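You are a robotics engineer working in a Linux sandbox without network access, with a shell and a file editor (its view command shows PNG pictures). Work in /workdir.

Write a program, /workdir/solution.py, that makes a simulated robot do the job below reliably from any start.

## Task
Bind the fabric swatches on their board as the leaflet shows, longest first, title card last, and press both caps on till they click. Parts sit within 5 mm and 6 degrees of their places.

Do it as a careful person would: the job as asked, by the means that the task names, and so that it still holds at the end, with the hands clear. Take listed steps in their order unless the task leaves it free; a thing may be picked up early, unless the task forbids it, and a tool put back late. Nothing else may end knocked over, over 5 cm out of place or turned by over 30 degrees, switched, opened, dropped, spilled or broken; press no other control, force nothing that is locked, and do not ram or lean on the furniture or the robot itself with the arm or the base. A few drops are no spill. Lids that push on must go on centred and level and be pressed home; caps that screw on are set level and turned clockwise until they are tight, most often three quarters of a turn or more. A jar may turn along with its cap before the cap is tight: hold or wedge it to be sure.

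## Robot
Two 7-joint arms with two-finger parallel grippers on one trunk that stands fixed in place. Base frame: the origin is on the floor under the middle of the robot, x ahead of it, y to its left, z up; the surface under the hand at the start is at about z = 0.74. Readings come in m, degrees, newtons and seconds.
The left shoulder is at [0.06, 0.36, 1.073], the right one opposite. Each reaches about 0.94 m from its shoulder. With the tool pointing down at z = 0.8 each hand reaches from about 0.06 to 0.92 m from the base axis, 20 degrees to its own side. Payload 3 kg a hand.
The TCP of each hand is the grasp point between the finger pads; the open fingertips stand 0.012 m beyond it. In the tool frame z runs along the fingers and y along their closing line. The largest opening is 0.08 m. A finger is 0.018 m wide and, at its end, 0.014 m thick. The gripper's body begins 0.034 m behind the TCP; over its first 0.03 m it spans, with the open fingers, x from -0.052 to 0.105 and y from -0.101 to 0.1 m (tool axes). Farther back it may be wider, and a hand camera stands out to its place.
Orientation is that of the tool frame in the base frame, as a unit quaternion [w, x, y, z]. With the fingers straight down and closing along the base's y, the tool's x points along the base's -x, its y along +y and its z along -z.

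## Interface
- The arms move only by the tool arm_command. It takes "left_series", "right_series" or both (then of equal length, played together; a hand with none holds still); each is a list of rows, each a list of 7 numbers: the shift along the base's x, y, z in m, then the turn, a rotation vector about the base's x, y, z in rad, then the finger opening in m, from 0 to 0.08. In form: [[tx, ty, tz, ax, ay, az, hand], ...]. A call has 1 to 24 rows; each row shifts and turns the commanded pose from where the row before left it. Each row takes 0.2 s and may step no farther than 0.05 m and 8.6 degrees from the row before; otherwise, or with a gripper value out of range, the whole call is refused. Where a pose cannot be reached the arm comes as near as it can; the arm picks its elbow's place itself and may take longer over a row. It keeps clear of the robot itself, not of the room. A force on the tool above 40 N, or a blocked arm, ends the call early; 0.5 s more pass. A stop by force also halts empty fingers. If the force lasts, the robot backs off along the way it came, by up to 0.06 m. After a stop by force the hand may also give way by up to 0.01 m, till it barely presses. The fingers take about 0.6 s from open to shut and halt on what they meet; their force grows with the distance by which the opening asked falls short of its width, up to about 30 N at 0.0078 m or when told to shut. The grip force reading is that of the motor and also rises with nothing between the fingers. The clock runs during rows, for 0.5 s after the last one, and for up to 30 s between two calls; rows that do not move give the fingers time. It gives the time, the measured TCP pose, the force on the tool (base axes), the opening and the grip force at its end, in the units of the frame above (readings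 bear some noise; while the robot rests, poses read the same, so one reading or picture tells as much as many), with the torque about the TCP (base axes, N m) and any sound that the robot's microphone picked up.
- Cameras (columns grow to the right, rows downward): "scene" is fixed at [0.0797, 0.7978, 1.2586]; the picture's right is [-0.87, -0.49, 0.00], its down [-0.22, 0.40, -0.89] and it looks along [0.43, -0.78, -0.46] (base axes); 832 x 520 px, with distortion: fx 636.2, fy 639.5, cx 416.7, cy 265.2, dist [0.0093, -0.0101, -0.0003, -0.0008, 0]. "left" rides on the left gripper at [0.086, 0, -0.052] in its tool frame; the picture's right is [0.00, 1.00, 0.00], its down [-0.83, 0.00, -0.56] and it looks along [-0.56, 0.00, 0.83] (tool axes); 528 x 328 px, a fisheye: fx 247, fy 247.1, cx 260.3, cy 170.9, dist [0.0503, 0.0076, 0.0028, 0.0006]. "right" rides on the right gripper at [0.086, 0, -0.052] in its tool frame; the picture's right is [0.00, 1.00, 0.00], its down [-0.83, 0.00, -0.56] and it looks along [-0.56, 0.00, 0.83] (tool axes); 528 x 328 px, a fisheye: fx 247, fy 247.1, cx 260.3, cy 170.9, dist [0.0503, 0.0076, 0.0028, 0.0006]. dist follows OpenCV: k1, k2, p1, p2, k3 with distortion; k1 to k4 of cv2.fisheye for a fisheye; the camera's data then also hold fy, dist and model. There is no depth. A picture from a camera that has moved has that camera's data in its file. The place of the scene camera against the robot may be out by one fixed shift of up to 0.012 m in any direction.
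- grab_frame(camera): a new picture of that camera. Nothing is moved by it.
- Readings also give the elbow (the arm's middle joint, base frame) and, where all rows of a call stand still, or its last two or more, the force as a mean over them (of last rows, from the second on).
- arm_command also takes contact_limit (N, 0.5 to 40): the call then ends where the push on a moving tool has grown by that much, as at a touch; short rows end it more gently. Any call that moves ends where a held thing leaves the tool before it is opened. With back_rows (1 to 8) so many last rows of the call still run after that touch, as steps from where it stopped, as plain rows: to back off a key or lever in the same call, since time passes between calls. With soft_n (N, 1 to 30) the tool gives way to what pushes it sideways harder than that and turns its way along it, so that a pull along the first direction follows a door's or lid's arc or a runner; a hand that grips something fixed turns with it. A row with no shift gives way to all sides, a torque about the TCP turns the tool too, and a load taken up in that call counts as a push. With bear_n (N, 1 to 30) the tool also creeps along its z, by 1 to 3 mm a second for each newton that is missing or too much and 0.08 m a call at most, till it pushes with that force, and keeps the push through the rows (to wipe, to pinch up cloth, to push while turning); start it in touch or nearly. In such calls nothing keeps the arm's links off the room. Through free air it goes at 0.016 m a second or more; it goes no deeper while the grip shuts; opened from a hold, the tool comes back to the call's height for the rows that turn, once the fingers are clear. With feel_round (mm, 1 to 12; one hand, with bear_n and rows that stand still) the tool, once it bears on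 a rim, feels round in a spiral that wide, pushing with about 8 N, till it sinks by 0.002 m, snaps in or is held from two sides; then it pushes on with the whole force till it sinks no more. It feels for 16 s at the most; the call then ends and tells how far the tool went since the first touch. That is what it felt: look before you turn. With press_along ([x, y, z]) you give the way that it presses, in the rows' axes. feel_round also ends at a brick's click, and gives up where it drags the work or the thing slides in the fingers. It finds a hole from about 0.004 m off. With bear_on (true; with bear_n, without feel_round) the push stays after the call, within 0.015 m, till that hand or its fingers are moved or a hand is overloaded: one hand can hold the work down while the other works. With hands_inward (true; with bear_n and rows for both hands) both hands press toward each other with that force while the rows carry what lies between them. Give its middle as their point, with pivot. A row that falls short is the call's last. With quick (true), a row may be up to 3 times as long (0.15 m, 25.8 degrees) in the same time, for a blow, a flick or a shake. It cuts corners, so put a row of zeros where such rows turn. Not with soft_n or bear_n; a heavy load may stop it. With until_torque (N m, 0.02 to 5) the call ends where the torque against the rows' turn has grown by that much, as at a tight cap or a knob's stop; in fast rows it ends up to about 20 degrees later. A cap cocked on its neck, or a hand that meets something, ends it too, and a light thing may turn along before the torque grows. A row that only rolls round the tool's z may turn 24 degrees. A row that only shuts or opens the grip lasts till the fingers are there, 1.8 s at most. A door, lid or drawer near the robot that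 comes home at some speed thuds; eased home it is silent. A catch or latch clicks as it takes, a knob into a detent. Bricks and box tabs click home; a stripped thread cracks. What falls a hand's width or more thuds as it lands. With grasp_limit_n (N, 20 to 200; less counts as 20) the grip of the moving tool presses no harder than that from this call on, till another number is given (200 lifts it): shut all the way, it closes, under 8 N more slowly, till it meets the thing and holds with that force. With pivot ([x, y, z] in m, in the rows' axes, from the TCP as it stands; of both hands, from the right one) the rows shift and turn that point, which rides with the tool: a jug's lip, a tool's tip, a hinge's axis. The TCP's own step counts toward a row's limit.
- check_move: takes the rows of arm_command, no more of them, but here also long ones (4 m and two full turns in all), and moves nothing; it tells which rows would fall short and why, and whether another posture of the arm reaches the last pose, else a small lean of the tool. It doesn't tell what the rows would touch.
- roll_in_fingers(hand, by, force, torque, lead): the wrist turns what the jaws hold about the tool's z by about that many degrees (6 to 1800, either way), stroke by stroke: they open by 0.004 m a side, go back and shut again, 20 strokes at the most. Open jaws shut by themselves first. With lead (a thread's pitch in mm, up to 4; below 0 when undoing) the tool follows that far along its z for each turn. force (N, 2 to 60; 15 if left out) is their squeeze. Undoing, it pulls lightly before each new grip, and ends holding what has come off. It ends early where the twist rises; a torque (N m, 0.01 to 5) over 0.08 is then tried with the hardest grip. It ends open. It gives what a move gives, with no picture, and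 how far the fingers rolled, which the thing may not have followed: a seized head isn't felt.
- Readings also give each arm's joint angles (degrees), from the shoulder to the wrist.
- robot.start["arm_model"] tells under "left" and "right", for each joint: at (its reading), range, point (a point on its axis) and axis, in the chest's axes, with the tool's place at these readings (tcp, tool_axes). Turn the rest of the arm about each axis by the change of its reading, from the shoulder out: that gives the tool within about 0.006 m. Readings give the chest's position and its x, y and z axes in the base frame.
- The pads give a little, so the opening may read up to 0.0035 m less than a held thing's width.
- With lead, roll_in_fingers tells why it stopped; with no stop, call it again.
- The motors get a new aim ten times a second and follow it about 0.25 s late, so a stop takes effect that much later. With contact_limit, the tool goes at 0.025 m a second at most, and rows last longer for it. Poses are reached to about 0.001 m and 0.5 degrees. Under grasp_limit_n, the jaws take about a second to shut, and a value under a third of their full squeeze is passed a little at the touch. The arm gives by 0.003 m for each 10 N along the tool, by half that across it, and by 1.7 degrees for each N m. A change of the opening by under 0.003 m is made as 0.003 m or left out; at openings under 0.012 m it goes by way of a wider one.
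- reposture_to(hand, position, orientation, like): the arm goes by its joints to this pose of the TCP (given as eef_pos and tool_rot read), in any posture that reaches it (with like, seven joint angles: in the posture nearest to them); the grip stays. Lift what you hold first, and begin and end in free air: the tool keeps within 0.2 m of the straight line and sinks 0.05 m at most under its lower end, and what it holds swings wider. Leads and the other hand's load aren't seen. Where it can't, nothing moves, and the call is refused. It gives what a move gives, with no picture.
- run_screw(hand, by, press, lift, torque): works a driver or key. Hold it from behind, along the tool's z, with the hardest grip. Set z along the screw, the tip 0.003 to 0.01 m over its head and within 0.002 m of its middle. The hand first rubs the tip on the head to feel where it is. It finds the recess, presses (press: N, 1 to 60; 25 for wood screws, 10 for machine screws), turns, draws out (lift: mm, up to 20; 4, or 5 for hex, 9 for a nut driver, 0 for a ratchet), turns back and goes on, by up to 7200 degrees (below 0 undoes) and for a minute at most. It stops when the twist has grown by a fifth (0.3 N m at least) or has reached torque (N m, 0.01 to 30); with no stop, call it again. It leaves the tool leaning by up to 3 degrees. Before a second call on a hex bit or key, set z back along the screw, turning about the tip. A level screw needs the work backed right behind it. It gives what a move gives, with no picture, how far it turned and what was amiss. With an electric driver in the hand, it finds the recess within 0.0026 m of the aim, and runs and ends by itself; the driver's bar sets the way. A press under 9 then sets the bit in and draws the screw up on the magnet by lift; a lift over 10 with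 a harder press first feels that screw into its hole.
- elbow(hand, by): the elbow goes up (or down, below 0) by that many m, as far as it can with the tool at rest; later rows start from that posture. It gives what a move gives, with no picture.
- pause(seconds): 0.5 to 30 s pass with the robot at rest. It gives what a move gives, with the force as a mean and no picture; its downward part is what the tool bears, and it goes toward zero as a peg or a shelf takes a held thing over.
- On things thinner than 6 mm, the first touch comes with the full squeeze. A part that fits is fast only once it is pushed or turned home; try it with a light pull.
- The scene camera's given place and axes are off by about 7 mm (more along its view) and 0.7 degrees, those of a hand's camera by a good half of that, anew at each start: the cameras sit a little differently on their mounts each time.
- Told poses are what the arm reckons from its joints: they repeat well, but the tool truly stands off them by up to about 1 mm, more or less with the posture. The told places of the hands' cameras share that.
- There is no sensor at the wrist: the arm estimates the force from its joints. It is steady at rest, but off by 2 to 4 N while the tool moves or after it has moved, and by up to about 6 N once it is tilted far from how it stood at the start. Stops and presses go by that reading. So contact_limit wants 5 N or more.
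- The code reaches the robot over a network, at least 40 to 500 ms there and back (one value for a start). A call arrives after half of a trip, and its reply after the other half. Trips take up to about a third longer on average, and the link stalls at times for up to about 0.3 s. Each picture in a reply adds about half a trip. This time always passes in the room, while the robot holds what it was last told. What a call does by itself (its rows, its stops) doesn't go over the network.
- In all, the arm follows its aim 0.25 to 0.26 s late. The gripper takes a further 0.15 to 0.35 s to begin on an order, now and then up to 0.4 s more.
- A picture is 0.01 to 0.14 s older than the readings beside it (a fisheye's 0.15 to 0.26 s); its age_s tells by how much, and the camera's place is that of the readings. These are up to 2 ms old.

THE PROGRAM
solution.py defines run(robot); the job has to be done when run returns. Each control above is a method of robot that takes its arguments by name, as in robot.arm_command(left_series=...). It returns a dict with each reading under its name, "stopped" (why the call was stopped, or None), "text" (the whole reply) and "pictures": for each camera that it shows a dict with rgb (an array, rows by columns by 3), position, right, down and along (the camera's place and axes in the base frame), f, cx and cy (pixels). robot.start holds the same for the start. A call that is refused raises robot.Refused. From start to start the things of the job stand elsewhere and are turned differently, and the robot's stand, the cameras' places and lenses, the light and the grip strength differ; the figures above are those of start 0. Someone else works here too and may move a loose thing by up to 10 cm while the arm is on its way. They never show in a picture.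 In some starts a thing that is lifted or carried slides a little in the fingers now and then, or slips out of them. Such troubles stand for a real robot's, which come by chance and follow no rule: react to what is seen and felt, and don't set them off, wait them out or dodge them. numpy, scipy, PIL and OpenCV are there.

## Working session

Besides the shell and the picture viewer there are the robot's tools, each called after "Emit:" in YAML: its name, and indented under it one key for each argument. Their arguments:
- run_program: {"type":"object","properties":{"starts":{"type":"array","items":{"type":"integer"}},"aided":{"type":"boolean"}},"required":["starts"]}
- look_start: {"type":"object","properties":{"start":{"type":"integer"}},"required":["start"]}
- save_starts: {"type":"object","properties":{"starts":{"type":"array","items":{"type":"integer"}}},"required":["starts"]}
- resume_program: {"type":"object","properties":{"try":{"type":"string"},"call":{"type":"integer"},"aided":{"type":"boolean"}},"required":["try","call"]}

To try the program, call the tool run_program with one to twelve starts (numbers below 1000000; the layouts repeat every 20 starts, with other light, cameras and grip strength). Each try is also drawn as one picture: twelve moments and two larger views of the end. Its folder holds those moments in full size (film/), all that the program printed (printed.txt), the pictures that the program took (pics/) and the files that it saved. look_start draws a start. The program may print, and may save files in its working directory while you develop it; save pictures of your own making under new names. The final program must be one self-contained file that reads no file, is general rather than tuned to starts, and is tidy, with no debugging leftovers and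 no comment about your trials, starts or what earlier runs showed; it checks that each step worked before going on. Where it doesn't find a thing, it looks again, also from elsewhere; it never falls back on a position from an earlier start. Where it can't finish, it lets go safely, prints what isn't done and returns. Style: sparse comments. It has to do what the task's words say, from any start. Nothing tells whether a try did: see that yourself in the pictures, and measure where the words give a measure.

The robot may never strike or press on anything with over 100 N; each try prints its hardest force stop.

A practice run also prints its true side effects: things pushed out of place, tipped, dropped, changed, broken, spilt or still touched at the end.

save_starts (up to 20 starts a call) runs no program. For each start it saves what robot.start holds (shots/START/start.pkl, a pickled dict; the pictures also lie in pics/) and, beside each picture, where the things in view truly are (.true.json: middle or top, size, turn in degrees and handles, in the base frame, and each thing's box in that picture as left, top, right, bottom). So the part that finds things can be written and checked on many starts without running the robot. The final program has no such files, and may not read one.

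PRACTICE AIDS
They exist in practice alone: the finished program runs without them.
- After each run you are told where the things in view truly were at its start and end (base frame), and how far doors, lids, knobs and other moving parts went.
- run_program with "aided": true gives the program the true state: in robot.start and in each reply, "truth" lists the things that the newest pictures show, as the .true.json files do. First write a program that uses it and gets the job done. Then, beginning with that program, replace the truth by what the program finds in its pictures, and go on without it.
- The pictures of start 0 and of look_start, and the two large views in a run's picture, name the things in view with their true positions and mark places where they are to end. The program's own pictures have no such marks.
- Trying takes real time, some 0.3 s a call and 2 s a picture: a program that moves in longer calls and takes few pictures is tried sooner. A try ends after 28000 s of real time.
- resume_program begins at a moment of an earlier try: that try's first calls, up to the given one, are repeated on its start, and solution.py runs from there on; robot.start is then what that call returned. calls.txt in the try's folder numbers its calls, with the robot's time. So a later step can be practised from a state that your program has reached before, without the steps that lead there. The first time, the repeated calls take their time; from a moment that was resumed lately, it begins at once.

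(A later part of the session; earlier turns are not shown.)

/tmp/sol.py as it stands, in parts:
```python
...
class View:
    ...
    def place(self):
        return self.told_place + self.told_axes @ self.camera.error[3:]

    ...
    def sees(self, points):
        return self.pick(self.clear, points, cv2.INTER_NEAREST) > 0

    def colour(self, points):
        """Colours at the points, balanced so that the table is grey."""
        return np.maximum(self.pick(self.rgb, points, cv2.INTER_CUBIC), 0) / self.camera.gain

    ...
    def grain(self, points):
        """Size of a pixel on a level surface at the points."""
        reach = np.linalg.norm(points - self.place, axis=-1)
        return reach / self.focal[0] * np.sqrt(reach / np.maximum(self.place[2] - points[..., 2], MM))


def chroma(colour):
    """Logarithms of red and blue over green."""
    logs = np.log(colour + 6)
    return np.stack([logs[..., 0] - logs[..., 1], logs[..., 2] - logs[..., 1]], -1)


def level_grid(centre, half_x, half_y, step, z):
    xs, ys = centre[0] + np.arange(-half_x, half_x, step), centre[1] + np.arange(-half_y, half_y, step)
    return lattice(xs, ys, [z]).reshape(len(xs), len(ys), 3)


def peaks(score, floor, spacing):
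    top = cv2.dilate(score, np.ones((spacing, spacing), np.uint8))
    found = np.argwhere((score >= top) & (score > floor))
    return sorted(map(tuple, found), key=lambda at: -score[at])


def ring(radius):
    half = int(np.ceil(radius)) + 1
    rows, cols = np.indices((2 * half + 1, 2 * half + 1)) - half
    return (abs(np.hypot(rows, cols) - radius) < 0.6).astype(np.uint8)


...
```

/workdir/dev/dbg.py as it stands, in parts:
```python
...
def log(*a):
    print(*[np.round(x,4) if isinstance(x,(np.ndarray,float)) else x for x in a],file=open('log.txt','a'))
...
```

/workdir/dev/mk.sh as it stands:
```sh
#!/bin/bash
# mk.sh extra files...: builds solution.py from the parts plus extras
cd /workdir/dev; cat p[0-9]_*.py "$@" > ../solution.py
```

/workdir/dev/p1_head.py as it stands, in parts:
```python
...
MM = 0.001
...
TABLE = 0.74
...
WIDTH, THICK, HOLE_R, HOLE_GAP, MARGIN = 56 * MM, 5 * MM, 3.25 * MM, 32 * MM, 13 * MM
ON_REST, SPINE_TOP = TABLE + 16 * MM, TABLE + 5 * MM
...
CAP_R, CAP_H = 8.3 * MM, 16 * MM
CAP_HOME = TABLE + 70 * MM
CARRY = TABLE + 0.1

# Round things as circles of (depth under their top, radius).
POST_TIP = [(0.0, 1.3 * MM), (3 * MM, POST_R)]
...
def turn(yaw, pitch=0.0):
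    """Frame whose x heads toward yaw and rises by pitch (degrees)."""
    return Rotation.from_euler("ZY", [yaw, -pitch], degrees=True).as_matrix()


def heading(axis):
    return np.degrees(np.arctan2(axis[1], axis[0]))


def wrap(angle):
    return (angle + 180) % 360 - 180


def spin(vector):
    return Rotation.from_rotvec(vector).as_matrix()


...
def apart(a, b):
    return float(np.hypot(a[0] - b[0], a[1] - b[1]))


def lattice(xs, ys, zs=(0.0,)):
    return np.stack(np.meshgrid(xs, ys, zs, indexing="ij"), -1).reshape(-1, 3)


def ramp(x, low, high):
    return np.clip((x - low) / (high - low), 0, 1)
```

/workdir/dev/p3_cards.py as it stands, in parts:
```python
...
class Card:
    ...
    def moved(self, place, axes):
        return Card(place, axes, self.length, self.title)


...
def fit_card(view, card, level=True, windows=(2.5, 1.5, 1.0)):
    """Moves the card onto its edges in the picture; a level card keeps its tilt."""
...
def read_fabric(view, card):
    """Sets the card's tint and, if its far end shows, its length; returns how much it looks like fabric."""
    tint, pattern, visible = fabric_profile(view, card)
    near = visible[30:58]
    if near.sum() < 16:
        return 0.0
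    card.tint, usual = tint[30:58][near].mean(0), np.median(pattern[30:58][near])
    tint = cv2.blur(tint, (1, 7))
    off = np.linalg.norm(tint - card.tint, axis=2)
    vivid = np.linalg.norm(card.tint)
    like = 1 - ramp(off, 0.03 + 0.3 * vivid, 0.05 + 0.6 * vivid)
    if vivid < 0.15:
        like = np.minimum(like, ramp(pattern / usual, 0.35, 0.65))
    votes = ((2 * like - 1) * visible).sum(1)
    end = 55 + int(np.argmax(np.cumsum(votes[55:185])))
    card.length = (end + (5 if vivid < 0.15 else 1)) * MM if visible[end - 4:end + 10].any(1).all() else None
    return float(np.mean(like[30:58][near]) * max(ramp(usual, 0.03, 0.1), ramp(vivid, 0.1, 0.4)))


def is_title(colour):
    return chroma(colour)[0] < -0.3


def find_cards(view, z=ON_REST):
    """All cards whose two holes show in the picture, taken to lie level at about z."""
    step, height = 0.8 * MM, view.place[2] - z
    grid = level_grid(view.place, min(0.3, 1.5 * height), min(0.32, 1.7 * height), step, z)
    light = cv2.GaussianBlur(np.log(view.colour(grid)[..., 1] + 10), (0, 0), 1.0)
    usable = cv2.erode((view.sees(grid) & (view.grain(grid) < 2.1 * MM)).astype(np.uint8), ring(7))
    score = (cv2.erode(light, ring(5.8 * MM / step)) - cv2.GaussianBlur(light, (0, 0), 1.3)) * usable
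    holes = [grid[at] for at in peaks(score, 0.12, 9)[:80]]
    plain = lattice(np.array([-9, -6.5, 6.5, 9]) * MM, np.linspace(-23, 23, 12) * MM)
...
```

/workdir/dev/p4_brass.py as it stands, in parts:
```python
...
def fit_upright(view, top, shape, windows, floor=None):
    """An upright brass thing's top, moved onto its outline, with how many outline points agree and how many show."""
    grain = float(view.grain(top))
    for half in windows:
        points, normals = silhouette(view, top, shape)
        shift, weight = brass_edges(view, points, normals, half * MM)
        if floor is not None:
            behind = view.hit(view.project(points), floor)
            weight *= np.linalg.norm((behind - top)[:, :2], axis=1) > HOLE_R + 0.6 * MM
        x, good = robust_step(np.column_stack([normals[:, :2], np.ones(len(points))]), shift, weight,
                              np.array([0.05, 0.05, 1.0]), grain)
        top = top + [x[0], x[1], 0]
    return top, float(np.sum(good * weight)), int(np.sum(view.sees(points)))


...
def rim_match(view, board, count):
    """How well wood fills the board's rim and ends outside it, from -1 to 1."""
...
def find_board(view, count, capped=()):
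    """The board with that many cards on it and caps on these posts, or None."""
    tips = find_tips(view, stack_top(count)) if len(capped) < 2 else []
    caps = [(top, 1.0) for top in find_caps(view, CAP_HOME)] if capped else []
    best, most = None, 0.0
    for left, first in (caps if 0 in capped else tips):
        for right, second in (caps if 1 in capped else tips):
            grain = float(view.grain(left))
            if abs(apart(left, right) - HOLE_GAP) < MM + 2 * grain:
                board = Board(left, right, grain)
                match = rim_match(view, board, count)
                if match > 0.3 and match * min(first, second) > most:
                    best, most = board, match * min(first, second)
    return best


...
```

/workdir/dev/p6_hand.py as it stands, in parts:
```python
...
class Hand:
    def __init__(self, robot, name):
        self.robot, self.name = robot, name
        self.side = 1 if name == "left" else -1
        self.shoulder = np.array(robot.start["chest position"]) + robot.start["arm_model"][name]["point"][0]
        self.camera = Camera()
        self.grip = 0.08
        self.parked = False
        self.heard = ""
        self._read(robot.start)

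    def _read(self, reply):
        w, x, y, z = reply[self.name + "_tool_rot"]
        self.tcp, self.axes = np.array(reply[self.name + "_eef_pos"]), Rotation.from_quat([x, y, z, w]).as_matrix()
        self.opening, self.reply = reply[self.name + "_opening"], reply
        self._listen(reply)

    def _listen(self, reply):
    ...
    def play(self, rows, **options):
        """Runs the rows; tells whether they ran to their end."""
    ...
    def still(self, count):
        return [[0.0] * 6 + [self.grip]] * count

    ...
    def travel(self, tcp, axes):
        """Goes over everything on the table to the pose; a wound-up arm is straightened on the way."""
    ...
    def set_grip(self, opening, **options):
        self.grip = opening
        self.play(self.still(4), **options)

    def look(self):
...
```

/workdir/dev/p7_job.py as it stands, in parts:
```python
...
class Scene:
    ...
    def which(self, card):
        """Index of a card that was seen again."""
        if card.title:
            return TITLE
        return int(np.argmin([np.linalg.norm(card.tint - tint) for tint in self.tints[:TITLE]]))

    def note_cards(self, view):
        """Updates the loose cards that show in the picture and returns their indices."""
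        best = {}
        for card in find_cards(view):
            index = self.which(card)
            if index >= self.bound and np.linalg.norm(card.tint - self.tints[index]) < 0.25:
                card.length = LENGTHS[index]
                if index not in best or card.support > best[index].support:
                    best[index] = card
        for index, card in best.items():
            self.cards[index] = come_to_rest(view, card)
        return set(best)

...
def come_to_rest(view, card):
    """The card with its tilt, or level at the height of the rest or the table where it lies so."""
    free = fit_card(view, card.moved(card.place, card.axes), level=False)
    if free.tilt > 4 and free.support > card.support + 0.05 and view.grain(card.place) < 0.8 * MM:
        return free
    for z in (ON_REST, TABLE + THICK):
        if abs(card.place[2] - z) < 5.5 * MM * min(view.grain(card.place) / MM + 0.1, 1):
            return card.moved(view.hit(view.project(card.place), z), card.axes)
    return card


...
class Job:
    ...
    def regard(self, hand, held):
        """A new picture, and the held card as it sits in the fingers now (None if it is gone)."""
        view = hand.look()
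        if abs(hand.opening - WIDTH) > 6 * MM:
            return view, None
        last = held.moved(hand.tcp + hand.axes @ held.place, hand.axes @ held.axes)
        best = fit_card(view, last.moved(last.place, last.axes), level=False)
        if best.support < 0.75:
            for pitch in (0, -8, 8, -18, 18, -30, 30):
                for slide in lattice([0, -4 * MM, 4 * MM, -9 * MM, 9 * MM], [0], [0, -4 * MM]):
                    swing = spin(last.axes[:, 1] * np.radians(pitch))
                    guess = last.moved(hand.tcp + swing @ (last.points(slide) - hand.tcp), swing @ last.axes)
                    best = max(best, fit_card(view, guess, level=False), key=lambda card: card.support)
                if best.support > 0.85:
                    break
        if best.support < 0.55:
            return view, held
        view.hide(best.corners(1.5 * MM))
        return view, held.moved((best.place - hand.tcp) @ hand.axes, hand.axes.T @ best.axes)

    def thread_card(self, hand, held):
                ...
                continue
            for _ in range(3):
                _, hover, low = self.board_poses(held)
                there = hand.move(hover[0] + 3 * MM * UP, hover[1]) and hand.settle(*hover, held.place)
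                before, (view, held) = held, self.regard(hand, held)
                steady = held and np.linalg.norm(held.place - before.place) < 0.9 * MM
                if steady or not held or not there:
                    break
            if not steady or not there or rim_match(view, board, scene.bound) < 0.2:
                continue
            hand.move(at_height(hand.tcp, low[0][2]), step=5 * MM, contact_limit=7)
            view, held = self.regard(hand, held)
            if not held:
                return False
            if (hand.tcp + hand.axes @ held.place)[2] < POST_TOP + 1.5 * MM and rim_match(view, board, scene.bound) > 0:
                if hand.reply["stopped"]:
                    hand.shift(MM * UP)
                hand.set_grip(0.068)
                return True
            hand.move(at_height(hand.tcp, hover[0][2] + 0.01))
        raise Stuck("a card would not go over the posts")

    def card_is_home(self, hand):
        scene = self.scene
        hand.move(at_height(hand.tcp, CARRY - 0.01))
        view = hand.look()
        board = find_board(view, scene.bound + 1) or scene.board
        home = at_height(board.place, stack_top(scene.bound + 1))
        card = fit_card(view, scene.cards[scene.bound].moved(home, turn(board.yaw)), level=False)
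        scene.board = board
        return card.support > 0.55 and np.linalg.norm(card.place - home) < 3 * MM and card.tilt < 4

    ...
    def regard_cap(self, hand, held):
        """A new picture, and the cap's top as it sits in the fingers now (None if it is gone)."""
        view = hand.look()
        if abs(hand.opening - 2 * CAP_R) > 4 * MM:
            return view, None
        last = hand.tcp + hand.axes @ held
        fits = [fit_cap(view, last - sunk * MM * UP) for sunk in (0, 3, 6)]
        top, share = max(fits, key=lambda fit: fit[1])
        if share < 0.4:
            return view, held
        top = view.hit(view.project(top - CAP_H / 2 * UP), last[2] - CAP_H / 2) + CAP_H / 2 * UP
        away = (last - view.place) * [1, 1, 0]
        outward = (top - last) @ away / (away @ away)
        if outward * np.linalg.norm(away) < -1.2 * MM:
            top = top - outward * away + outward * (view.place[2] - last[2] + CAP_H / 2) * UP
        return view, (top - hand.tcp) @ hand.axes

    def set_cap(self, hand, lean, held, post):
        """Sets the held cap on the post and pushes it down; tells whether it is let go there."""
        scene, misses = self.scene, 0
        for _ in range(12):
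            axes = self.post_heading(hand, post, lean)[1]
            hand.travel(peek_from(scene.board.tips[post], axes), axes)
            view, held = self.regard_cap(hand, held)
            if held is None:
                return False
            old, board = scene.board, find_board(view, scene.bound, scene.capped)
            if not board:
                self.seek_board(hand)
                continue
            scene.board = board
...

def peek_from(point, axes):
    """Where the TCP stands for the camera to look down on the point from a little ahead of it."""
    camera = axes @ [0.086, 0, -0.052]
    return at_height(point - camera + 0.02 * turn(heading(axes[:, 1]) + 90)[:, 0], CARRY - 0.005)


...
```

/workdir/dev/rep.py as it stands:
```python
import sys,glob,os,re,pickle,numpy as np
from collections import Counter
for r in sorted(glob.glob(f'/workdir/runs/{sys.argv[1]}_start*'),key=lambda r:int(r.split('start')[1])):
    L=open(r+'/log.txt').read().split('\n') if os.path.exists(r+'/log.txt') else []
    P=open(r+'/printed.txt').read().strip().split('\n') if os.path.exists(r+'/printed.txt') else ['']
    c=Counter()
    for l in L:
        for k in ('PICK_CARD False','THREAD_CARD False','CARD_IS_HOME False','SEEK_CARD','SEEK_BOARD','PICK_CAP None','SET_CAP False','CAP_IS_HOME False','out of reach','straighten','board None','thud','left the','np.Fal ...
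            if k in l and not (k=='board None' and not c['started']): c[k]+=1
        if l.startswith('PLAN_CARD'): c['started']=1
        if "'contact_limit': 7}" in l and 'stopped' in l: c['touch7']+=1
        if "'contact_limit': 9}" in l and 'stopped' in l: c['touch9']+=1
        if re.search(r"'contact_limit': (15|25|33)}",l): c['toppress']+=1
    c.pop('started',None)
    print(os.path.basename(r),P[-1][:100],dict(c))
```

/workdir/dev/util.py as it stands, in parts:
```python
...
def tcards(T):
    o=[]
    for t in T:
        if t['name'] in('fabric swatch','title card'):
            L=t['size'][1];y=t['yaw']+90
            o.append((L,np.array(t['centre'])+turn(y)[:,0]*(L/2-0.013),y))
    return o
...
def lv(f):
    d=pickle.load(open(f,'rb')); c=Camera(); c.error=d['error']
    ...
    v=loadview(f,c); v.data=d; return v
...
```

```bash
cd /workdir/dev; python3 - <<'E'
import re
def sub(f,a,b,n=1):
    s=open(f).read(); assert s.count(a)>=1,(f,a); open(f,'w').write(s.replace(a,b) if n==0 else s.replace(a,b,n))
s=open('p3_cards.py').read()
i=s.index('def find_cards')
s=s[:i]+'''def best_pose(view, card):
    """The card fitted as lying level or, where that fits clearly worse, as tilted."""
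    level = fit_card(view, card.moved(card.place, card.axes))
    if level.support > 0.93 or level.grain > 1.3 * MM:
        return level
    guesses = [card.moved(card.place, card.axes @ spin(np.radians([roll, pitch, 0])))
               for roll, pitch in ((0, 0), (0, 12), (0, -12), (0, 26), (0, -26), (16, 0), (-16, 0), (16, 16), (-16, 16))]
    free = max((fit_card(view, guess, False, (3.5, 2.0, 1.0)) for guess in guesses), key=lambda fit: fit.support)
    return free if free.tilt > 3 and free.support > level.support + 0.08 else level


def hole_pairs(view):
    """Middles and headings of the pairs of dark spots that may be a card's holes."""
    step, height = 0.8 * MM, view.place[2] - ON_REST
    grid = level_grid(view.place, min(0.3, 1.5 * height), min(0.32, 1.7 * height), step, ON_REST)
    light = cv2.GaussianBlur(np.log(view.colour(grid)[..., 1] + 10), (0, 0), 1.0)
    usable = cv2.erode((view.sees(grid) & (view.grain(grid) < 2.1 * MM)).astype(np.uint8), ring(7))
    score = (cv2.erode(light, ring(5.8 * MM / step)) - cv2.GaussianBlur(light, (0, 0), 1.3)) * usable
    holes = [grid[at] for at in peaks(score, 0.12, 9)[:80]]
    for i, a in enumerate(holes):
        for b in holes[:i]:
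            scale = HOLE_GAP / max(apart(a, b), MM)
            if 1 - 0.055 / height < scale < 1.06 + 0.012 / height:
                middle = (a + b) / 2
                yield view.place + (middle - view.place) * (scale if abs(scale - 1) > 0.04 else 1), heading(a - b)


def find_cards(view, tints=None):
    """The cards whose two holes show in the picture: level ones, or in any pose those of the given tints."""
    plain = lattice(np.array([-9, -6.5, 6.5, 9]) * MM, np.linspace(-23, 23, 12) * MM)
    cards = []
    for middle, across in hole_pairs(view):
        header = view.colour(middle + plain @ turn(across + 90).T)
        if np.log(header[:, 1] + 10).std() > 0.2 or chroma(header).std(0).max() > 0.07:
            continue
        title = is_title(header.mean(0))
        if not title and np.linalg.norm(chroma(header.mean(0))) > 0.22:
            continue
        options, scores = [], []
        for side in (90, -90):
            card = (fit_card if tints is None else best_pose)(view, Card(middle, turn(across + side), title=title))
            score = read_fabric(view, card) * card.support
            if title:
                score *= card.tint[0] < -0.3
            elif tints is not None:
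                score *= 1 - ramp(min(np.linalg.norm(card.tint - tint) for tint in tints), 0.09, 0.16)
            options.append(card)
            scores.append(score)
        card = options[int(np.argmax(scores))]
        if card.support > 0.5 and max(scores) > 0.3 and min(scores) < 0.8 * max(scores):
            cards.append(card)
    return cards


'''
s=s.replace('''    return float(np.mean(like[30:58][near]) * max(ramp(usual, 0.03, 0.1), ramp(vivid, 0.1, 0.4)))''',
'''    woody = np.linalg.norm(card.tint - WOOD) < 0.16
    return float(np.mean(like[30:58][near]) * max(ramp(usual, 0.03, 0.1), ramp(vivid, 0.1, 0.4) * (0.5 if woody else 1)))''')
open('p3_cards.py','w').write(s)
sub('p1_head.py',"CARRY = TABLE + 0.1\n","CARRY = TABLE + 0.1\nWOOD = np.array([0.27, -0.45])\n")
sub('p4_brass.py',"weight *= np.linalg.norm((behind - top)[:, :2], axis=1) > HOLE_R + 0.6 * MM",
 "weight *= np.where(np.linalg.norm((behind - top)[:, :2], axis=1) > HOLE_R + 0.6 * MM, 1, 0.25)")
sub('p4_brass.py',"if match > 0.3 and","if match > 0.3 and")
sub('p6_hand.py','''        self.opening, self.reply = reply[self.name + "_opening"], reply
''','''        self.opening, self.reply = reply[self.name + "_opening"], reply
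        self.lost |= "left the tool" in (reply.get("stopped") or "")
''')
sub('p6_hand.py','''        self.parked = False
        self.heard = ""
''','''        self.parked = self.lost = False
        self.heard = ""
''')
sub('p6_hand.py','''        self.grip = opening
        self.play(self.still(4), **options)
''','''        self.grip, self.lost = opening, False
        self.play(self.still(4), **options)
''')
f='p7_job.py'
sub(f,'''        for card in find_cards(view):
            index = self.which(card)
            if index >= self.bound and np.linalg.norm(card.tint - self.tints[index]) < 0.25:
''','''        for card in find_cards(view, self.tints[self.bound:]):
            index = self.which(card)
            if index >= self.bound:
''')
sub(f,'''    free = fit_card(view, card.moved(card.place, card.axes), level=False)
    if free.tilt > 4 and free.support > card.support + 0.05 and view.grain(card.place) < 0.8 * MM:
        return free
    for z in (ON_REST, TABLE + THICK):
        if abs(card.place[2] - z) < 5.5 * MM * min(view.grain(card.place) / MM + 0.1, 1):
''','''    for z in (ON_REST, TABLE + THICK):
        if card.tilt < 1 and abs(card.place[2] - z) < 5.5 * MM * min(view.grain(card.place) / MM + 0.1, 1):
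''')
sub(f,'''        if abs(hand.opening - WIDTH) > 6 * MM:
            return view, None''','''        if hand.lost or abs(hand.opening - WIDTH) > 6 * MM:
            return view, None''')
sub(f,'''        if abs(hand.opening - 2 * CAP_R) > 4 * MM:
            return view, None''','''        if hand.lost or abs(hand.opening - 2 * CAP_R) > 4 * MM:
            return view, None''')
sub(f,"rim_match(view, board, scene.bound) < 0.2","rim_match(view, board, scene.bound) < -0.2",0)
sub(f,"rim_match(view, board, scene.bound) > 0:","rim_match(view, board, scene.bound) > -0.2:")
sub(f,'''turn(board.yaw)), level=False)
        scene.board = board
        return card.support > 0.55 and np.linalg.norm(card.place - home) < 3 * MM and card.tilt < 4''',
'''turn(board.yaw)))
        scene.board = board
        return card.support > 0.6 and np.linalg.norm(card.place - home) < 3 * MM''')
sub(f,"def peek_from(point, axes):","def peek_from(point, axes, ahead=0.02):")
sub(f,"point - camera + 0.02 * turn","point - camera + ahead * turn")
sub(f,"hand.travel(peek_from(scene.board.tips[post], axes), axes)","hand.travel(peek_from(scene.board.place, axes, 0.045), axes)",0)
E
cat > /tmp/a.py <<'E'
import sys; sys.path.insert(0,'/workdir/dev')
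from util import *
np.set_printoptions(precision=2,suppress=True)
T=[np.array(t) for t in [(-.2,.17),(.37,.06),(-.11,-.15),(.13,-.57),(.01,.01),(.36,-.45),(.15,.23),(-.42,0)]]
for n in (19,20,21,22,23):
    v=lv(f'/workdir/runs/014_start4/v{n:03d}.pkl'); t=time.time()
    print(n,[(np.round(c.place*1000).tolist(),round(c.yaw),round(c.tilt),round(c.support,2)) for c in find_cards(v,T)],time.time()-t)
for n in (75,76,77,78,79,80):
    v=lv(f'/workdir/runs/014_start2/v{n:03d}.pkl'); b=find_board(v,8); print(b and (b.tips*1000,rim_match(v,b,8)))
# rim statistics
for s in (0,2,3,4):
  out=[]
  for f in sorted(glob.glob(f'/workdir/runs/014_start{s}/v*.pkl'))[16:110]:
    v=lv(f)
    tb=[t for t in v.truth if t['name']=='swatch board']
    if not tb or 0.03<v.data[v.data['cam']+'_opening']<0.06: continue
    tb=tb[0]
    n=sum(1 for L,p,y in tcards(v.truth) if apart(p,tb['centre'])<0.07 and apart(p,tb['centre'])>0.063 and p[2]<0.8 and abs(wrap(y-tb['yaw']-90))<5)
    b=find_board(v,n)
    if b: out.append((abs(apart(b.place,tb['centre'])-0.0675)<0.005 and abs(wrap(b.yaw-tb['yaw']-90))<8,round(rim_match(v,b,n),2)))
  print(s,'true',sorted(m for k,m in out if k)[:12],'false',sorted(m for k,m in out if not k))
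E
python3 /tmp/a.py
```

```text
19 [([652.0, 52.0, 757.0], 3, 0, 0.94)] 0.1506364345550537
20 [([757.0, -40.0, 756.0], -1, 0, 1.0)] 0.13811922073364258
21 [([652.0, 54.0, 756.0], 3, 0, 1.0), ([742.0, 290.0, 754.0], 5, 0, 1.0), ([782.0, 206.0, 752.0], 5, 0, 0.99), ([759.0, -40.0, 754.0], -1, 0, 1.0)] 0.23725032806396484
22 [([653.0, 52.0, 754.0], 3, 0, 1.0), ([780.0, 204.0, 754.0], 6, 0, 0.96)] 0.1283574104309082
23 [([652.0, 53.0, 757.0], 3, 0, 1.0), ([757.0, -39.0, 756.0], 0, 0, 0.99)] 0.12467002868652344
(array([[699.22,  86.71, 802.  ],
       [700.49,  53.86, 802.  ]]), 0.8857142857142857)
None
None
None
None
(array([[699.  ,  86.28, 802.  ],
       [700.47,  54.46, 802.  ]]), 0.8857142857142857)
0 true [0.83, 0.91, 0.93] false []
2 true [0.71, 0.71, 0.75, 0.75, 0.76, 0.76, 0.76, 0.78, 0.83, 0.89, 0.89, 0.89] false [0.41, 0.43, 0.43]
3 true [0.33, 0.43, 0.43, 0.67, 0.68, 0.73, 0.75, 0.81, 0.84, 0.85, 0.87, 0.91] false []
4 true [0.32, 0.56, 0.56, 0.59, 0.61, 0.68, 0.76, 0.84, 0.88, 0.9] false []
```

```bash
cd /workdir; dev/mk.sh dbg.py; python3 -c "import ast;ast.parse(open('solution.py').read())"
```

```text
(no output)
```

Emit:
run_program:
  starts: [0,2,3,4,5,6,7,8]
  aided: true

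```text
start 0: the program ran to its end; ended at 450 s after 323 calls; force stops 0; side effects: none; picture: runs/015_start0/film.png
truly, at the start (base frame, m): swatch board middle [0.463, -0.126, 0.771], turned 93.0 degrees; fabric swatch middle [0.673, -0.177, 0.753], turned -84.0 degrees; fabric swatch middle [0.514, 0.301, 0.753], turned -72.0 degrees; fabric swatch middle [0.568, 0.135, 0.753], turned -72.0 degrees; fabric swatch middle [0.69, -0.35, 0.753], turned -84.0 degrees; fabric swatch middle [0.487, 0.383, 0.753], turned -72.0 degrees; fabric swatch middle [0.664, -0.09, 0.753], turned -84.0 degrees; fabric swatch middle [0.541, 0.218, 0.753], turned -72.0 degrees; title card middle [0.682, -0.263, 0.753], turned -84.0 degrees; brass cap middle [0.696, 0.055, 0.748], turned -76.0 degrees; brass cap middle [0.69, 0.004, 0.748], turned -61.0 degrees; card rest middle [0.528, 0.259, 0.745], turned -72.0 degrees; card rest middle [0.677, -0.22, 0.745], turned -84.0 degrees; swatch leaflet middle [0.869, 0.092, 0.873], turned -91.0 degrees
truly, at the end (base frame, m): swatch board middle [0.463, -0.128, 0.771], turned 93.0 degrees; fabric swatch middle [0.466, -0.128, 0.754], turned 93.0 degrees; fabric swatch middle [0.459, -0.128, 0.759], turned 93.0 degrees; fabric swatch middle [0.452, -0.129, 0.764], turned 93.0 degrees; fabric swatch middle [0.445, -0.13, 0.769], turned 93.0 degrees; fabric swatch middle [0.437, -0.13, 0.774], turned 93.0 degrees; fabric swatch middle [0.43, -0.13, 0.779], turned 93.0 degrees; fabric swatch middle [0.422, -0.13, 0.784], turned 93.0 degrees; title card middle [0.414, -0.131, 0.789], turned 93.0 degrees; brass cap middle [0.395, -0.116, 0.8], turned -166.0 degrees; brass cap middle [0.397, -0.148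, 0.8], turned -102.0 degrees; card rest middle [0.528, 0.259, 0.745], turned -72.0 degrees; card rest middle [0.677, -0.22, 0.745], turned -84.0 degrees; mitten pack middle [0.59, -0.78, 0.748], turned -4.0 degrees; folded bib middle [0.45, -0.78, 0.748], turned 3.0 degrees
Done: all cards are bound and both caps clicked.

start 2: the program ran to its end; ended at 414 s after 247 calls; force stops 0; side effects: none; picture: runs/015_start2/film.png
truly, at the start (base frame, m): swatch board middle [0.631, 0.067, 0.771], turned -88.0 degrees; fabric swatch middle [0.658, -0.126, 0.753], turned -90.0 degrees; fabric swatch middle [0.535, 0.415, 0.753], turned -101.0 degrees; fabric swatch middle [0.502, 0.245, 0.753], turned -101.0 degrees; fabric swatch middle [0.657, -0.3, 0.753], turned -90.0 degrees; fabric swatch middle [0.552, 0.501, 0.753], turned -101.0 degrees; fabric swatch middle [0.659, -0.039, 0.753], turned -90.0 degrees; fabric swatch middle [0.519, 0.33, 0.753], turned -101.0 degrees; title card middle [0.658, -0.213, 0.753], turned -90.0 degrees; brass cap middle [0.502, 0.096, 0.748], turned -57.0 degrees; brass cap middle [0.471, -0.175, 0.748], turned -2.0 degrees; card rest middle [0.527, 0.373, 0.745], turned -101.0 degrees; swatch leaflet middle [0.905, 0.212, 0.873], turned -87.0 degrees; card rest middle [0.658, -0.17, 0.745], turned -90.0 degrees
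truly, at the end (base frame, m): swatch board middle [0.632, 0.067, 0.771], turned -87.0 degrees; fabric swatch middle [0.629, 0.067, 0.754], turned -87.0 degrees; fabric swatch middle [0.637, 0.067, 0.759], turned -87.0 degrees; fabric swatch middle [0.644, 0.067, 0.764], turned -87.0 degrees; fabric swatch middle [0.651, 0.067, 0.769], turned -87.0 degrees; fabric swatch middle [0.659, 0.068, 0.774], turned -87.0 degrees; fabric swatch middle [0.666, 0.069, 0.779], turned -87.0 degrees; fabric swatch middle [0.673, 0.068, 0.784], turned -87.0 degrees; title card middle [0.681, 0.069, 0.789], turned -87.0 degrees; brass cap middle [0.699, 0.086, 0.8], turned -17.0 degrees; brass cap middle [0.701, 0.054, 0.8], turned -41.0 degrees; card rest middle [0.527, 0.373, 0.745], turned -101.0 degrees; mitten pack middle [0.59, -0.68, 0.748], turned -4.0 degrees; folded bib middle [0.45, -0.68, 0.748], turned 3.0 degrees; card rest middle [0.658, -0.17, 0.745], turned -90.0 degrees; teal mailer left inner wall middle [0.488, -0.786, 0.741], turned to 0.0 degrees (shut 90.0, open 0.0)
truly, parts that move: teal mailer left inner wall turns from 90 (shut) to 0 (open) degrees: 0 at the start, 0 to 0 on the way, 0 at the end
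Done: all cards are bound and both caps clicked.

start 3: the program ran to its end; ended at 383 s after 280 calls; force stops 0; side effects: none; picture: runs/015_start3/film.png
truly, at the start (base frame, m): swatch board middle [0.624, -0.007, 0.771], turned -76.0 degrees; fabric swatch middle [0.636, -0.214, 0.753], turned -89.0 degrees; fabric swatch middle [0.605, 0.275, 0.753], turned -96.0 degrees; fabric swatch middle [0.586, 0.102, 0.753], turned -96.0 degrees; fabric swatch middle [0.64, -0.388, 0.753], turned -89.0 degrees; fabric swatch middle [0.614, 0.362, 0.753], turned -96.0 degrees; fabric swatch middle [0.634, -0.127, 0.753], turned -89.0 degrees; fabric swatch middle [0.595, 0.189, 0.753], turned -96.0 degrees; title card middle [0.638, -0.301, 0.753], turned -89.0 degrees; brass cap middle [0.436, 0.235, 0.748], turned -121.0 degrees; brass cap middle [0.494, -0.28, 0.748], turned 31.0 degrees; card rest middle [0.637, -0.258, 0.745], turned -89.0 degrees; card rest middle [0.6, 0.232, 0.745], turned -96.0 degrees
truly, at the end (base frame, m): swatch board middle [0.627, -0.005, 0.771], turned -75.0 degrees; fabric swatch middle [0.623, -0.006, 0.754], turned -75.0 degrees; fabric swatch middle [0.631, -0.004, 0.759], turned -75.0 degrees; fabric swatch middle [0.638, -0.002, 0.764], turned -75.0 degrees; fabric swatch middle [0.645, 0.0, 0.769], turned -76.0 degrees; fabric swatch middle [0.652, 0.002, 0.774], turned -75.0 degrees; fabric swatch middle [0.66, 0.004, 0.779], turned -75.0 degrees; fabric swatch middle [0.667, 0.006, 0.784], turned -75.0 degrees; title card middle [0.674, 0.008, 0.789], turned -75.0 degrees; brass cap middle [0.688, 0.028, 0.8], turned -158.0 degrees; brass cap middle [0.696, -0.003, 0.8], turned 11.0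 degrees; card rest middle [0.637, -0.258, 0.745], turned -89.0 degrees; card rest middle [0.6, 0.232, 0.745], turned -96.0 degrees; mitten pack middle [0.59, -0.78, 0.748], turned -4.0 degrees; folded bib middle [0.45, -0.78, 0.748], turned 3.0 degrees; swatch leaflet middle [0.861, -0.111, 0.873], turned -96.0 degrees
Done: all cards are bound and both caps clicked.

start 4: the program ran to its end; ended at 605 s after 343 calls; force stops 0; side effects: none; picture: runs/015_start4/film.png
truly, at the start (base frame, m): swatch board middle [0.615, 0.049, 0.771], turned -87.0 degrees; fabric swatch middle [0.721, -0.126, 0.753], turned -91.0 degrees; fabric swatch middle [0.705, 0.37, 0.753], turned -84.0 degrees; fabric swatch middle [0.721, 0.197, 0.753], turned -84.0 degrees; fabric swatch middle [0.719, -0.3, 0.753], turned -91.0 degrees; fabric swatch middle [0.696, 0.457, 0.753], turned -84.0 degrees; fabric swatch middle [0.722, -0.039, 0.753], turned -91.0 degrees; fabric swatch middle [0.713, 0.283, 0.753], turned -84.0 degrees; title card middle [0.72, -0.213, 0.753], turned -91.0 degrees; brass cap middle [0.528, -0.079, 0.748], turned 5.0 degrees; brass cap middle [0.476, -0.036, 0.748], turned -89.0 degrees; card rest middle [0.709, 0.327, 0.745], turned -84.0 degrees; card rest middle [0.721, -0.17, 0.745], turned -91.0 degrees
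truly, at the end (base frame, m): swatch board middle [0.618, 0.049, 0.771], turned -87.0 degrees; fabric swatch middle [0.615, 0.049, 0.754], turned -87.0 degrees; fabric swatch middle [0.622, 0.049, 0.759], turned -87.0 degrees; fabric swatch middle [0.63, 0.05, 0.764], turned -87.0 degrees; fabric swatch middle [0.636, 0.05, 0.769], turned -87.0 degrees; fabric swatch middle [0.645, 0.051, 0.774], turned -87.0 degrees; fabric swatch middle [0.652, 0.051, 0.779], turned -87.0 degrees; fabric swatch middle [0.66, 0.052, 0.784], turned -86.0 degrees; title card middle [0.666, 0.052, 0.789], turned -86.0 degrees; brass cap middle [0.684, 0.069, 0.8], turned 60.0 degrees; brass cap middle [0.686, 0.037, 0.8], turned -154.0 degrees; card rest middle [0.709, 0.327, 0.745], turned -84.0 degrees; folded bib middle [0.55, -0.68, 0.748], turned 3.0 degrees; mitten pack middle [0.69, -0.68, 0.748], turned -4.0 degrees; card rest middle [0.721, -0.17, 0.745], turned -91.0 degrees; teal mailer left inner wall middle [0.588, -0.786, 0.741], turned to 0.0 degrees (shut 90.0, open 0.0)
truly, parts that move: teal mailer left inner wall turns from 90 (shut) to 0 (open) degrees: 0 at the start, 0 to 0 on the way, 0 at the end
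Done: all cards are bound and both caps clicked.

start 5: the program ran to its end; ended at 370 s after 270 calls; force stops 0; side effects: none; picture: runs/015_start5/film.png
truly, at the start (base frame, m): swatch board middle [0.657, 0.012, 0.771], turned -91.0 degrees; fabric swatch middle [0.657, -0.194, 0.753], turned -85.0 degrees; fabric swatch middle [0.699, 0.298, 0.753], turned -91.0 degrees; fabric swatch middle [0.694, 0.124, 0.753], turned -91.0 degrees; fabric swatch middle [0.674, -0.367, 0.753], turned -85.0 degrees; fabric swatch middle [0.701, 0.385, 0.753], turned -91.0 degrees; fabric swatch middle [0.649, -0.107, 0.753], turned -85.0 degrees; fabric swatch middle [0.697, 0.211, 0.753], turned -91.0 degrees; title card middle [0.665, -0.281, 0.753], turned -85.0 degrees; brass cap middle [0.562, 0.25, 0.748], turned -3.0 degrees; brass cap middle [0.504, -0.073, 0.748], turned -156.0 degrees; card rest middle [0.698, 0.255, 0.745], turned -91.0 degrees; card rest middle [0.661, -0.237, 0.745], turned -85.0 degrees
truly, at the end (base frame, m): swatch board middle [0.659, 0.012, 0.771], turned -90.0 degrees; fabric swatch middle [0.655, 0.013, 0.754], turned -91.0 degrees; fabric swatch middle [0.663, 0.012, 0.759], turned -90.0 degrees; fabric swatch middle [0.67, 0.012, 0.764], turned -90.0 degrees; fabric swatch middle [0.678, 0.012, 0.769], turned -90.0 degrees; fabric swatch middle [0.686, 0.012, 0.774], turned -90.0 degrees; fabric swatch middle [0.692, 0.012, 0.779], turned -90.0 degrees; fabric swatch middle [0.701, 0.012, 0.784], turned -90.0 degrees; title card middle [0.708, 0.012, 0.789], turned -90.0 degrees; brass cap middle [0.726, -0.004, 0.8], turned 38.0 degrees; brass cap middle [0.726, 0.028, 0.8], turned -117.0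 degrees; card rest middle [0.661, -0.237, 0.745], turned -85.0 degrees; card rest middle [0.698, 0.255, 0.745], turned -91.0 degrees; mitten pack middle [0.64, -0.78, 0.748], turned -4.0 degrees; folded bib middle [0.5, -0.78, 0.748], turned 3.0 degrees
Done: all cards are bound and both caps clicked.

start 6: the program ran to its end; ended at 391 s after 306 calls; force stops 0; side effects: none; picture: runs/015_start6/film.png
truly, at the start (base frame, m): swatch board middle [0.598, 0.021, 0.771], turned -82.0 degrees; fabric swatch middle [0.601, -0.223, 0.753], turned -81.0 degrees; fabric swatch middle [0.645, 0.295, 0.753], turned -93.0 degrees; fabric swatch middle [0.636, 0.121, 0.753], turned -93.0 degrees; fabric swatch middle [0.629, -0.395, 0.753], turned -81.0 degrees; fabric swatch middle [0.65, 0.382, 0.753], turned -93.0 degrees; fabric swatch middle [0.587, -0.137, 0.753], turned -81.0 degrees; fabric swatch middle [0.641, 0.208, 0.753], turned -93.0 degrees; title card middle [0.615, -0.309, 0.753], turned -81.0 degrees; brass cap middle [0.475, -0.059, 0.748], turned -105.0 degrees; brass cap middle [0.46, 0.12, 0.748], turned -145.0 degrees; card rest middle [0.643, 0.252, 0.745], turned -93.0 degrees; card rest middle [0.608, -0.266, 0.745], turned -81.0 degrees; swatch leaflet middle [0.843, 0.098, 0.873], turned -89.0 degrees
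truly, at the end (base frame, m): swatch board middle [0.6, 0.021, 0.771], turned -81.0 degrees; fabric swatch middle [0.597, 0.02, 0.754], turned -81.0 degrees; fabric swatch middle [0.604, 0.022, 0.759], turned -81.0 degrees; fabric swatch middle [0.612, 0.023, 0.764], turned -81.0 degrees; fabric swatch middle [0.62, 0.024, 0.769], turned -81.0 degrees; fabric swatch middle [0.626, 0.025, 0.774], turned -81.0 degrees; fabric swatch middle [0.633, 0.027, 0.779], turned -81.0 degrees; fabric swatch middle [0.641, 0.028, 0.784], turned -81.0 degrees; title card middle [0.649, 0.029, 0.789], turned -82.0 degrees; brass cap middle [0.664, 0.047, 0.8], turned -143.0 degrees; brass cap middle [0.669, 0.016, 0.8], turned -90.0 degrees; card rest middle [0.608, -0.266, 0.745], turned -81.0 degrees; card rest middle [0.643, 0.252, 0.745], turned -93.0 degrees; mitten pack middle [0.59, -0.78, 0.748], turned -4.0 degrees; folded bib middle [0.45, -0.78, 0.748], turned 3.0 degrees; swatch leaflet middle [0.843, 0.098, 0.873], turned -89.0 degrees
Done: all cards are bound and both caps clicked.

start 7: the program ran to its end; ended at 487 s after 368 calls; force stops 0; side effects: none; picture: runs/015_start7/film.png
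truly, at the start (base frame, m): swatch board middle [0.625, 0.07, 0.771], turned -93.0 degrees; fabric swatch middle [0.656, -0.175, 0.753], turned -80.0 degrees; fabric swatch middle [0.644, 0.35, 0.753], turned -103.0 degrees; fabric swatch middle [0.603, 0.181, 0.753], turned -103.0 degrees; fabric swatch middle [0.686, -0.346, 0.753], turned -80.0 degrees; fabric swatch middle [0.664, 0.435, 0.753], turned -103.0 degrees; fabric swatch middle [0.641, -0.089, 0.753], turned -80.0 degrees; fabric swatch middle [0.624, 0.265, 0.753], turned -103.0 degrees; title card middle [0.671, -0.261, 0.753], turned -80.0 degrees; brass cap middle [0.42, -0.003, 0.748], turned -173.0 degrees; brass cap middle [0.611, 0.001, 0.748], turned 154.0 degrees; card rest middle [0.663, -0.218, 0.745], turned -80.0 degrees; card rest middle [0.634, 0.308, 0.745], turned -103.0 degrees; swatch leaflet middle [0.88, 0.083, 0.873], turned -96.0 degrees
truly, at the end (base frame, m): swatch board middle [0.633, 0.069, 0.771], turned -92.0 degrees; fabric swatch middle [0.629, 0.069, 0.754], turned -93.0 degrees; fabric swatch middle [0.637, 0.068, 0.759], turned -92.0 degrees; fabric swatch middle [0.644, 0.068, 0.764], turned -92.0 degrees; fabric swatch middle [0.651, 0.068, 0.769], turned -92.0 degrees; fabric swatch middle [0.659, 0.068, 0.774], turned -92.0 degrees; fabric swatch middle [0.666, 0.068, 0.779], turned -92.0 degrees; fabric swatch middle [0.674, 0.067, 0.784], turned -93.0 degrees; title card middle [0.682, 0.067, 0.789], turned -93.0 degrees; brass cap middle [0.699, 0.05, 0.8], turned -155.0 degrees; brass cap middle [0.701, 0.082, 0.8], turned 147.0 degrees; card rest middle [0.634, 0.308, 0.745], turned -103.0 degrees; card rest middle [0.663, -0.218, 0.745], turned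 -80.0 degrees; mitten pack middle [0.59, -0.73, 0.748], turned -4.0 degrees; folded bib middle [0.45, -0.73, 0.748], turned 3.0 degrees; teal mailer left inner wall middle [0.488, -0.836, 0.741], turned to 0.0 degrees (shut 90.0, open 0.0)
truly, parts that move: teal mailer left inner wall turns from 90 (shut) to 0 (open) degrees: 0 at the start, 0 to 0 on the way, 0 at the end
Done: all cards are bound and both caps clicked.

start 8: the program ran to its end; ended at 437 s after 276 calls; force stops 0; side effects: none; picture: runs/015_start8/film.png
truly, at the start (base frame, m): swatch board middle [0.676, 0.111, 0.771], turned -97.0 degrees; fabric swatch middle [0.634, -0.122, 0.753], turned -84.0 degrees; fabric swatch middle [0.714, 0.429, 0.753], turned -74.0 degrees; fabric swatch middle [0.763, 0.262, 0.753], turned -74.0 degrees; fabric swatch middle [0.654, -0.295, 0.753], turned -84.0 degrees; fabric swatch middle [0.69, 0.512, 0.753], turned -74.0 degrees; fabric swatch middle [0.625, -0.035, 0.753], turned -84.0 degrees; fabric swatch middle [0.739, 0.345, 0.753], turned -74.0 degrees; title card middle [0.644, -0.208, 0.753], turned -84.0 degrees; brass cap middle [0.515, 0.123, 0.748], turned 83.0 degrees; brass cap middle [0.794, -0.123, 0.748], turned -140.0 degrees; card rest middle [0.639, -0.165, 0.745], turned -84.0 degrees; card rest middle [0.727, 0.387, 0.745], turned -74.0 degrees
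truly, at the end (base frame, m): swatch board middle [0.681, 0.113, 0.771], turned -96.0 degrees; fabric swatch middle [0.677, 0.113, 0.754], turned -96.0 degrees; fabric swatch middle [0.685, 0.113, 0.759], turned -96.0 degrees; fabric swatch middle [0.693, 0.112, 0.764], turned -96.0 degrees; fabric swatch middle [0.7, 0.111, 0.769], turned -96.0 degrees; fabric swatch middle [0.708, 0.11, 0.774], turned -96.0 degrees; fabric swatch middle [0.715, 0.109, 0.779], turned -96.0 degrees; fabric swatch middle [0.722, 0.109, 0.784], turned -96.0 degrees; title card middle [0.73, 0.107, 0.789], turned -96.0 degrees; brass cap middle [0.75, 0.121, 0.8], turned 112.0 degrees; brass cap middle [0.746, 0.09, 0.8], turned -60.0 degrees; card rest middle [0.727, 0.387, 0.745], turned -74.0 degrees; mitten pack middle [0.64, -0.68, 0.748], turned -4.0 degrees; folded bib middle [0.5, -0.68, 0.748], turned 3.0 degrees; card rest middle [0.639, -0.165, 0.745], turned -84.0 degrees; teal mailer left inner wall middle [0.538, -0.786, 0.741], turned to 0.0 degrees (shut 90.0, open 0.0)
truly, parts that move: teal mailer left inner wall turns from 90 (shut) to 0 (open) degrees: 0 at the start, 0 to 0 on the way, 0 at the end; teal mailer left wall top turns from 90 (shut) to 0 (open) degrees: 0 at the start, 0 to 0 on the way, 0 at the end
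Done: all cards are bound and both caps clicked.
```

```bash
cd /workdir; mkdir -p keep/v1; cp dev/p*.py keep/v1/; python3 dev/rep.py 015; grep -h -B3 -A8 "'contact_limit': 14" runs/015_start7/log.txt | cut -c1-215
```

```text
015_start0 Done: all cards are bound and both caps clicked. {'straighten': 1, 'touch7': 4, 'board None': 1, 'SEEK_BOARD': 1}
015_start2 Done: all cards are bound and both caps clicked. {'board None': 1}
015_start3 Done: all cards are bound and both caps clicked. {}
015_start4 Done: all cards are bound and both caps clicked. {'SEEK_CARD': 11, 'PICK_CARD False': 10, 'left the': 1, 'THREAD_CARD False': 1}
015_start5 Done: all cards are bound and both caps clicked. {'touch7': 2, 'board None': 2, 'SEEK_BOARD': 1}
015_start6 Done: all cards are bound and both caps clicked. {'touch7': 2, 'board None': 8, 'SEEK_BOARD': 4}
015_start7 Done: all cards are bound and both caps clicked. {'touch7': 5, 'PICK_CAP None': 1, 'board None': 20, 'SEEK_BOARD': 6}
015_start8 Done: all cards are bound and both caps clicked. {'touch7': 1}
  look v088.pkl
REGARD_CAP [-1.5, 0.9, -4.1]
  play r 5 {'contact_limit': 7} -> [0.6989, 0.0806, 0.8154] hd 40.2 F [0.4, 0.5, 0.2] T [-0.02, 0.05, 0.07] op 0.0156 24.9 t 377.2    [27, 58, 11, 68, -12, 50, -180]
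  play r 6 {'contact_limit': 14} -> [0.6996, 0.0811, 0.8124] hd 40.2 F [-0.4, -0.6, 0.1] T [0.14, -0.08, 0.06] op 0.0156 24.8 t 378.9 stopped in row 5 (right hand): the force on the tool changed by as much as was as
  play r 4 {} -> [0.6996, 0.081, 0.8124] hd 40.2 F [0.0, -0.2, -0.3] T [0.14, -0.04, 0.06] op 0.0255 0.0 t 381.1    [27, 59, 11, 68, -12, 49, -180]
SET_CAP True
  play r 7 {} -> [0.6711, 0.0421, 0.8353] hd 40.2 F [-0.6, 0.5, -0.2] T [-0.06, -0.16, -0.06] op 0.0255 0.0 t 383.2    [23, 47, 12, 86, -12, 43, -180]
  look v089.pkl
  board None
CAP_IS_HOME True
PLAN_CAP (1, 'right', 5, 0.034, 10.0, [418.3, -3.6, 756.0])
PARK ('left', {}, [2, 8, -10, 135, -2, 33, -152])
--
  look v122.pkl
REGARD_CAP [0.7, 0.7, 2.4]
  play r 5 {'contact_limit': 7} -> [0.6981, 0.0482, 0.8095] hd 50.0 F [-0.9, -0.6, -0.3] T [0.11, -0.17, 0.05] op 0.0156 23.5 t 477.2    [21, 56, 16, 75, -15, 46, -190]
  play r 6 {'contact_limit': 14} -> [0.6983, 0.0485, 0.8061] hd 50.0 F [-1.6, -0.5, -0.2] T [0.04, -0.35, -0.02] op 0.0156 24.1 t 478.9 stopped in row 5 (right hand): the force on the tool changed by as much as was 
  play r 4 {} -> [0.6983, 0.0485, 0.806] hd 50.0 F [-2.0, -0.2, -0.4] T [0.06, -0.28, 0.0] op 0.0246 0.1 t 480.6    [21, 56, 16, 75, -15, 46, -190]
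SET_CAP True
  play r 6 {} -> [0.676, 0.0382, 0.8352] hd 50.0 F [-2.0, 0.2, -0.2] T [0.06, -0.24, 0.12] op 0.0246 0.0 t 482.5    [19, 48, 17, 84, -16, 44, -189]
  look v123.pkl
  board None
CAP_IS_HOME True
PARK ('left', {}, [2, 8, -10, 135, -2, 33, -152])
  play r 19 {} -> [0.5789, -0.4407, 0.9198] hd -35.0 F [-0.3, 0.6, -0.3] T [-0.06, -0.01, 0.07] op 0.0246 0.0 t 487.2    [-7, 8, -2, 135, -3, 33, -151]
```

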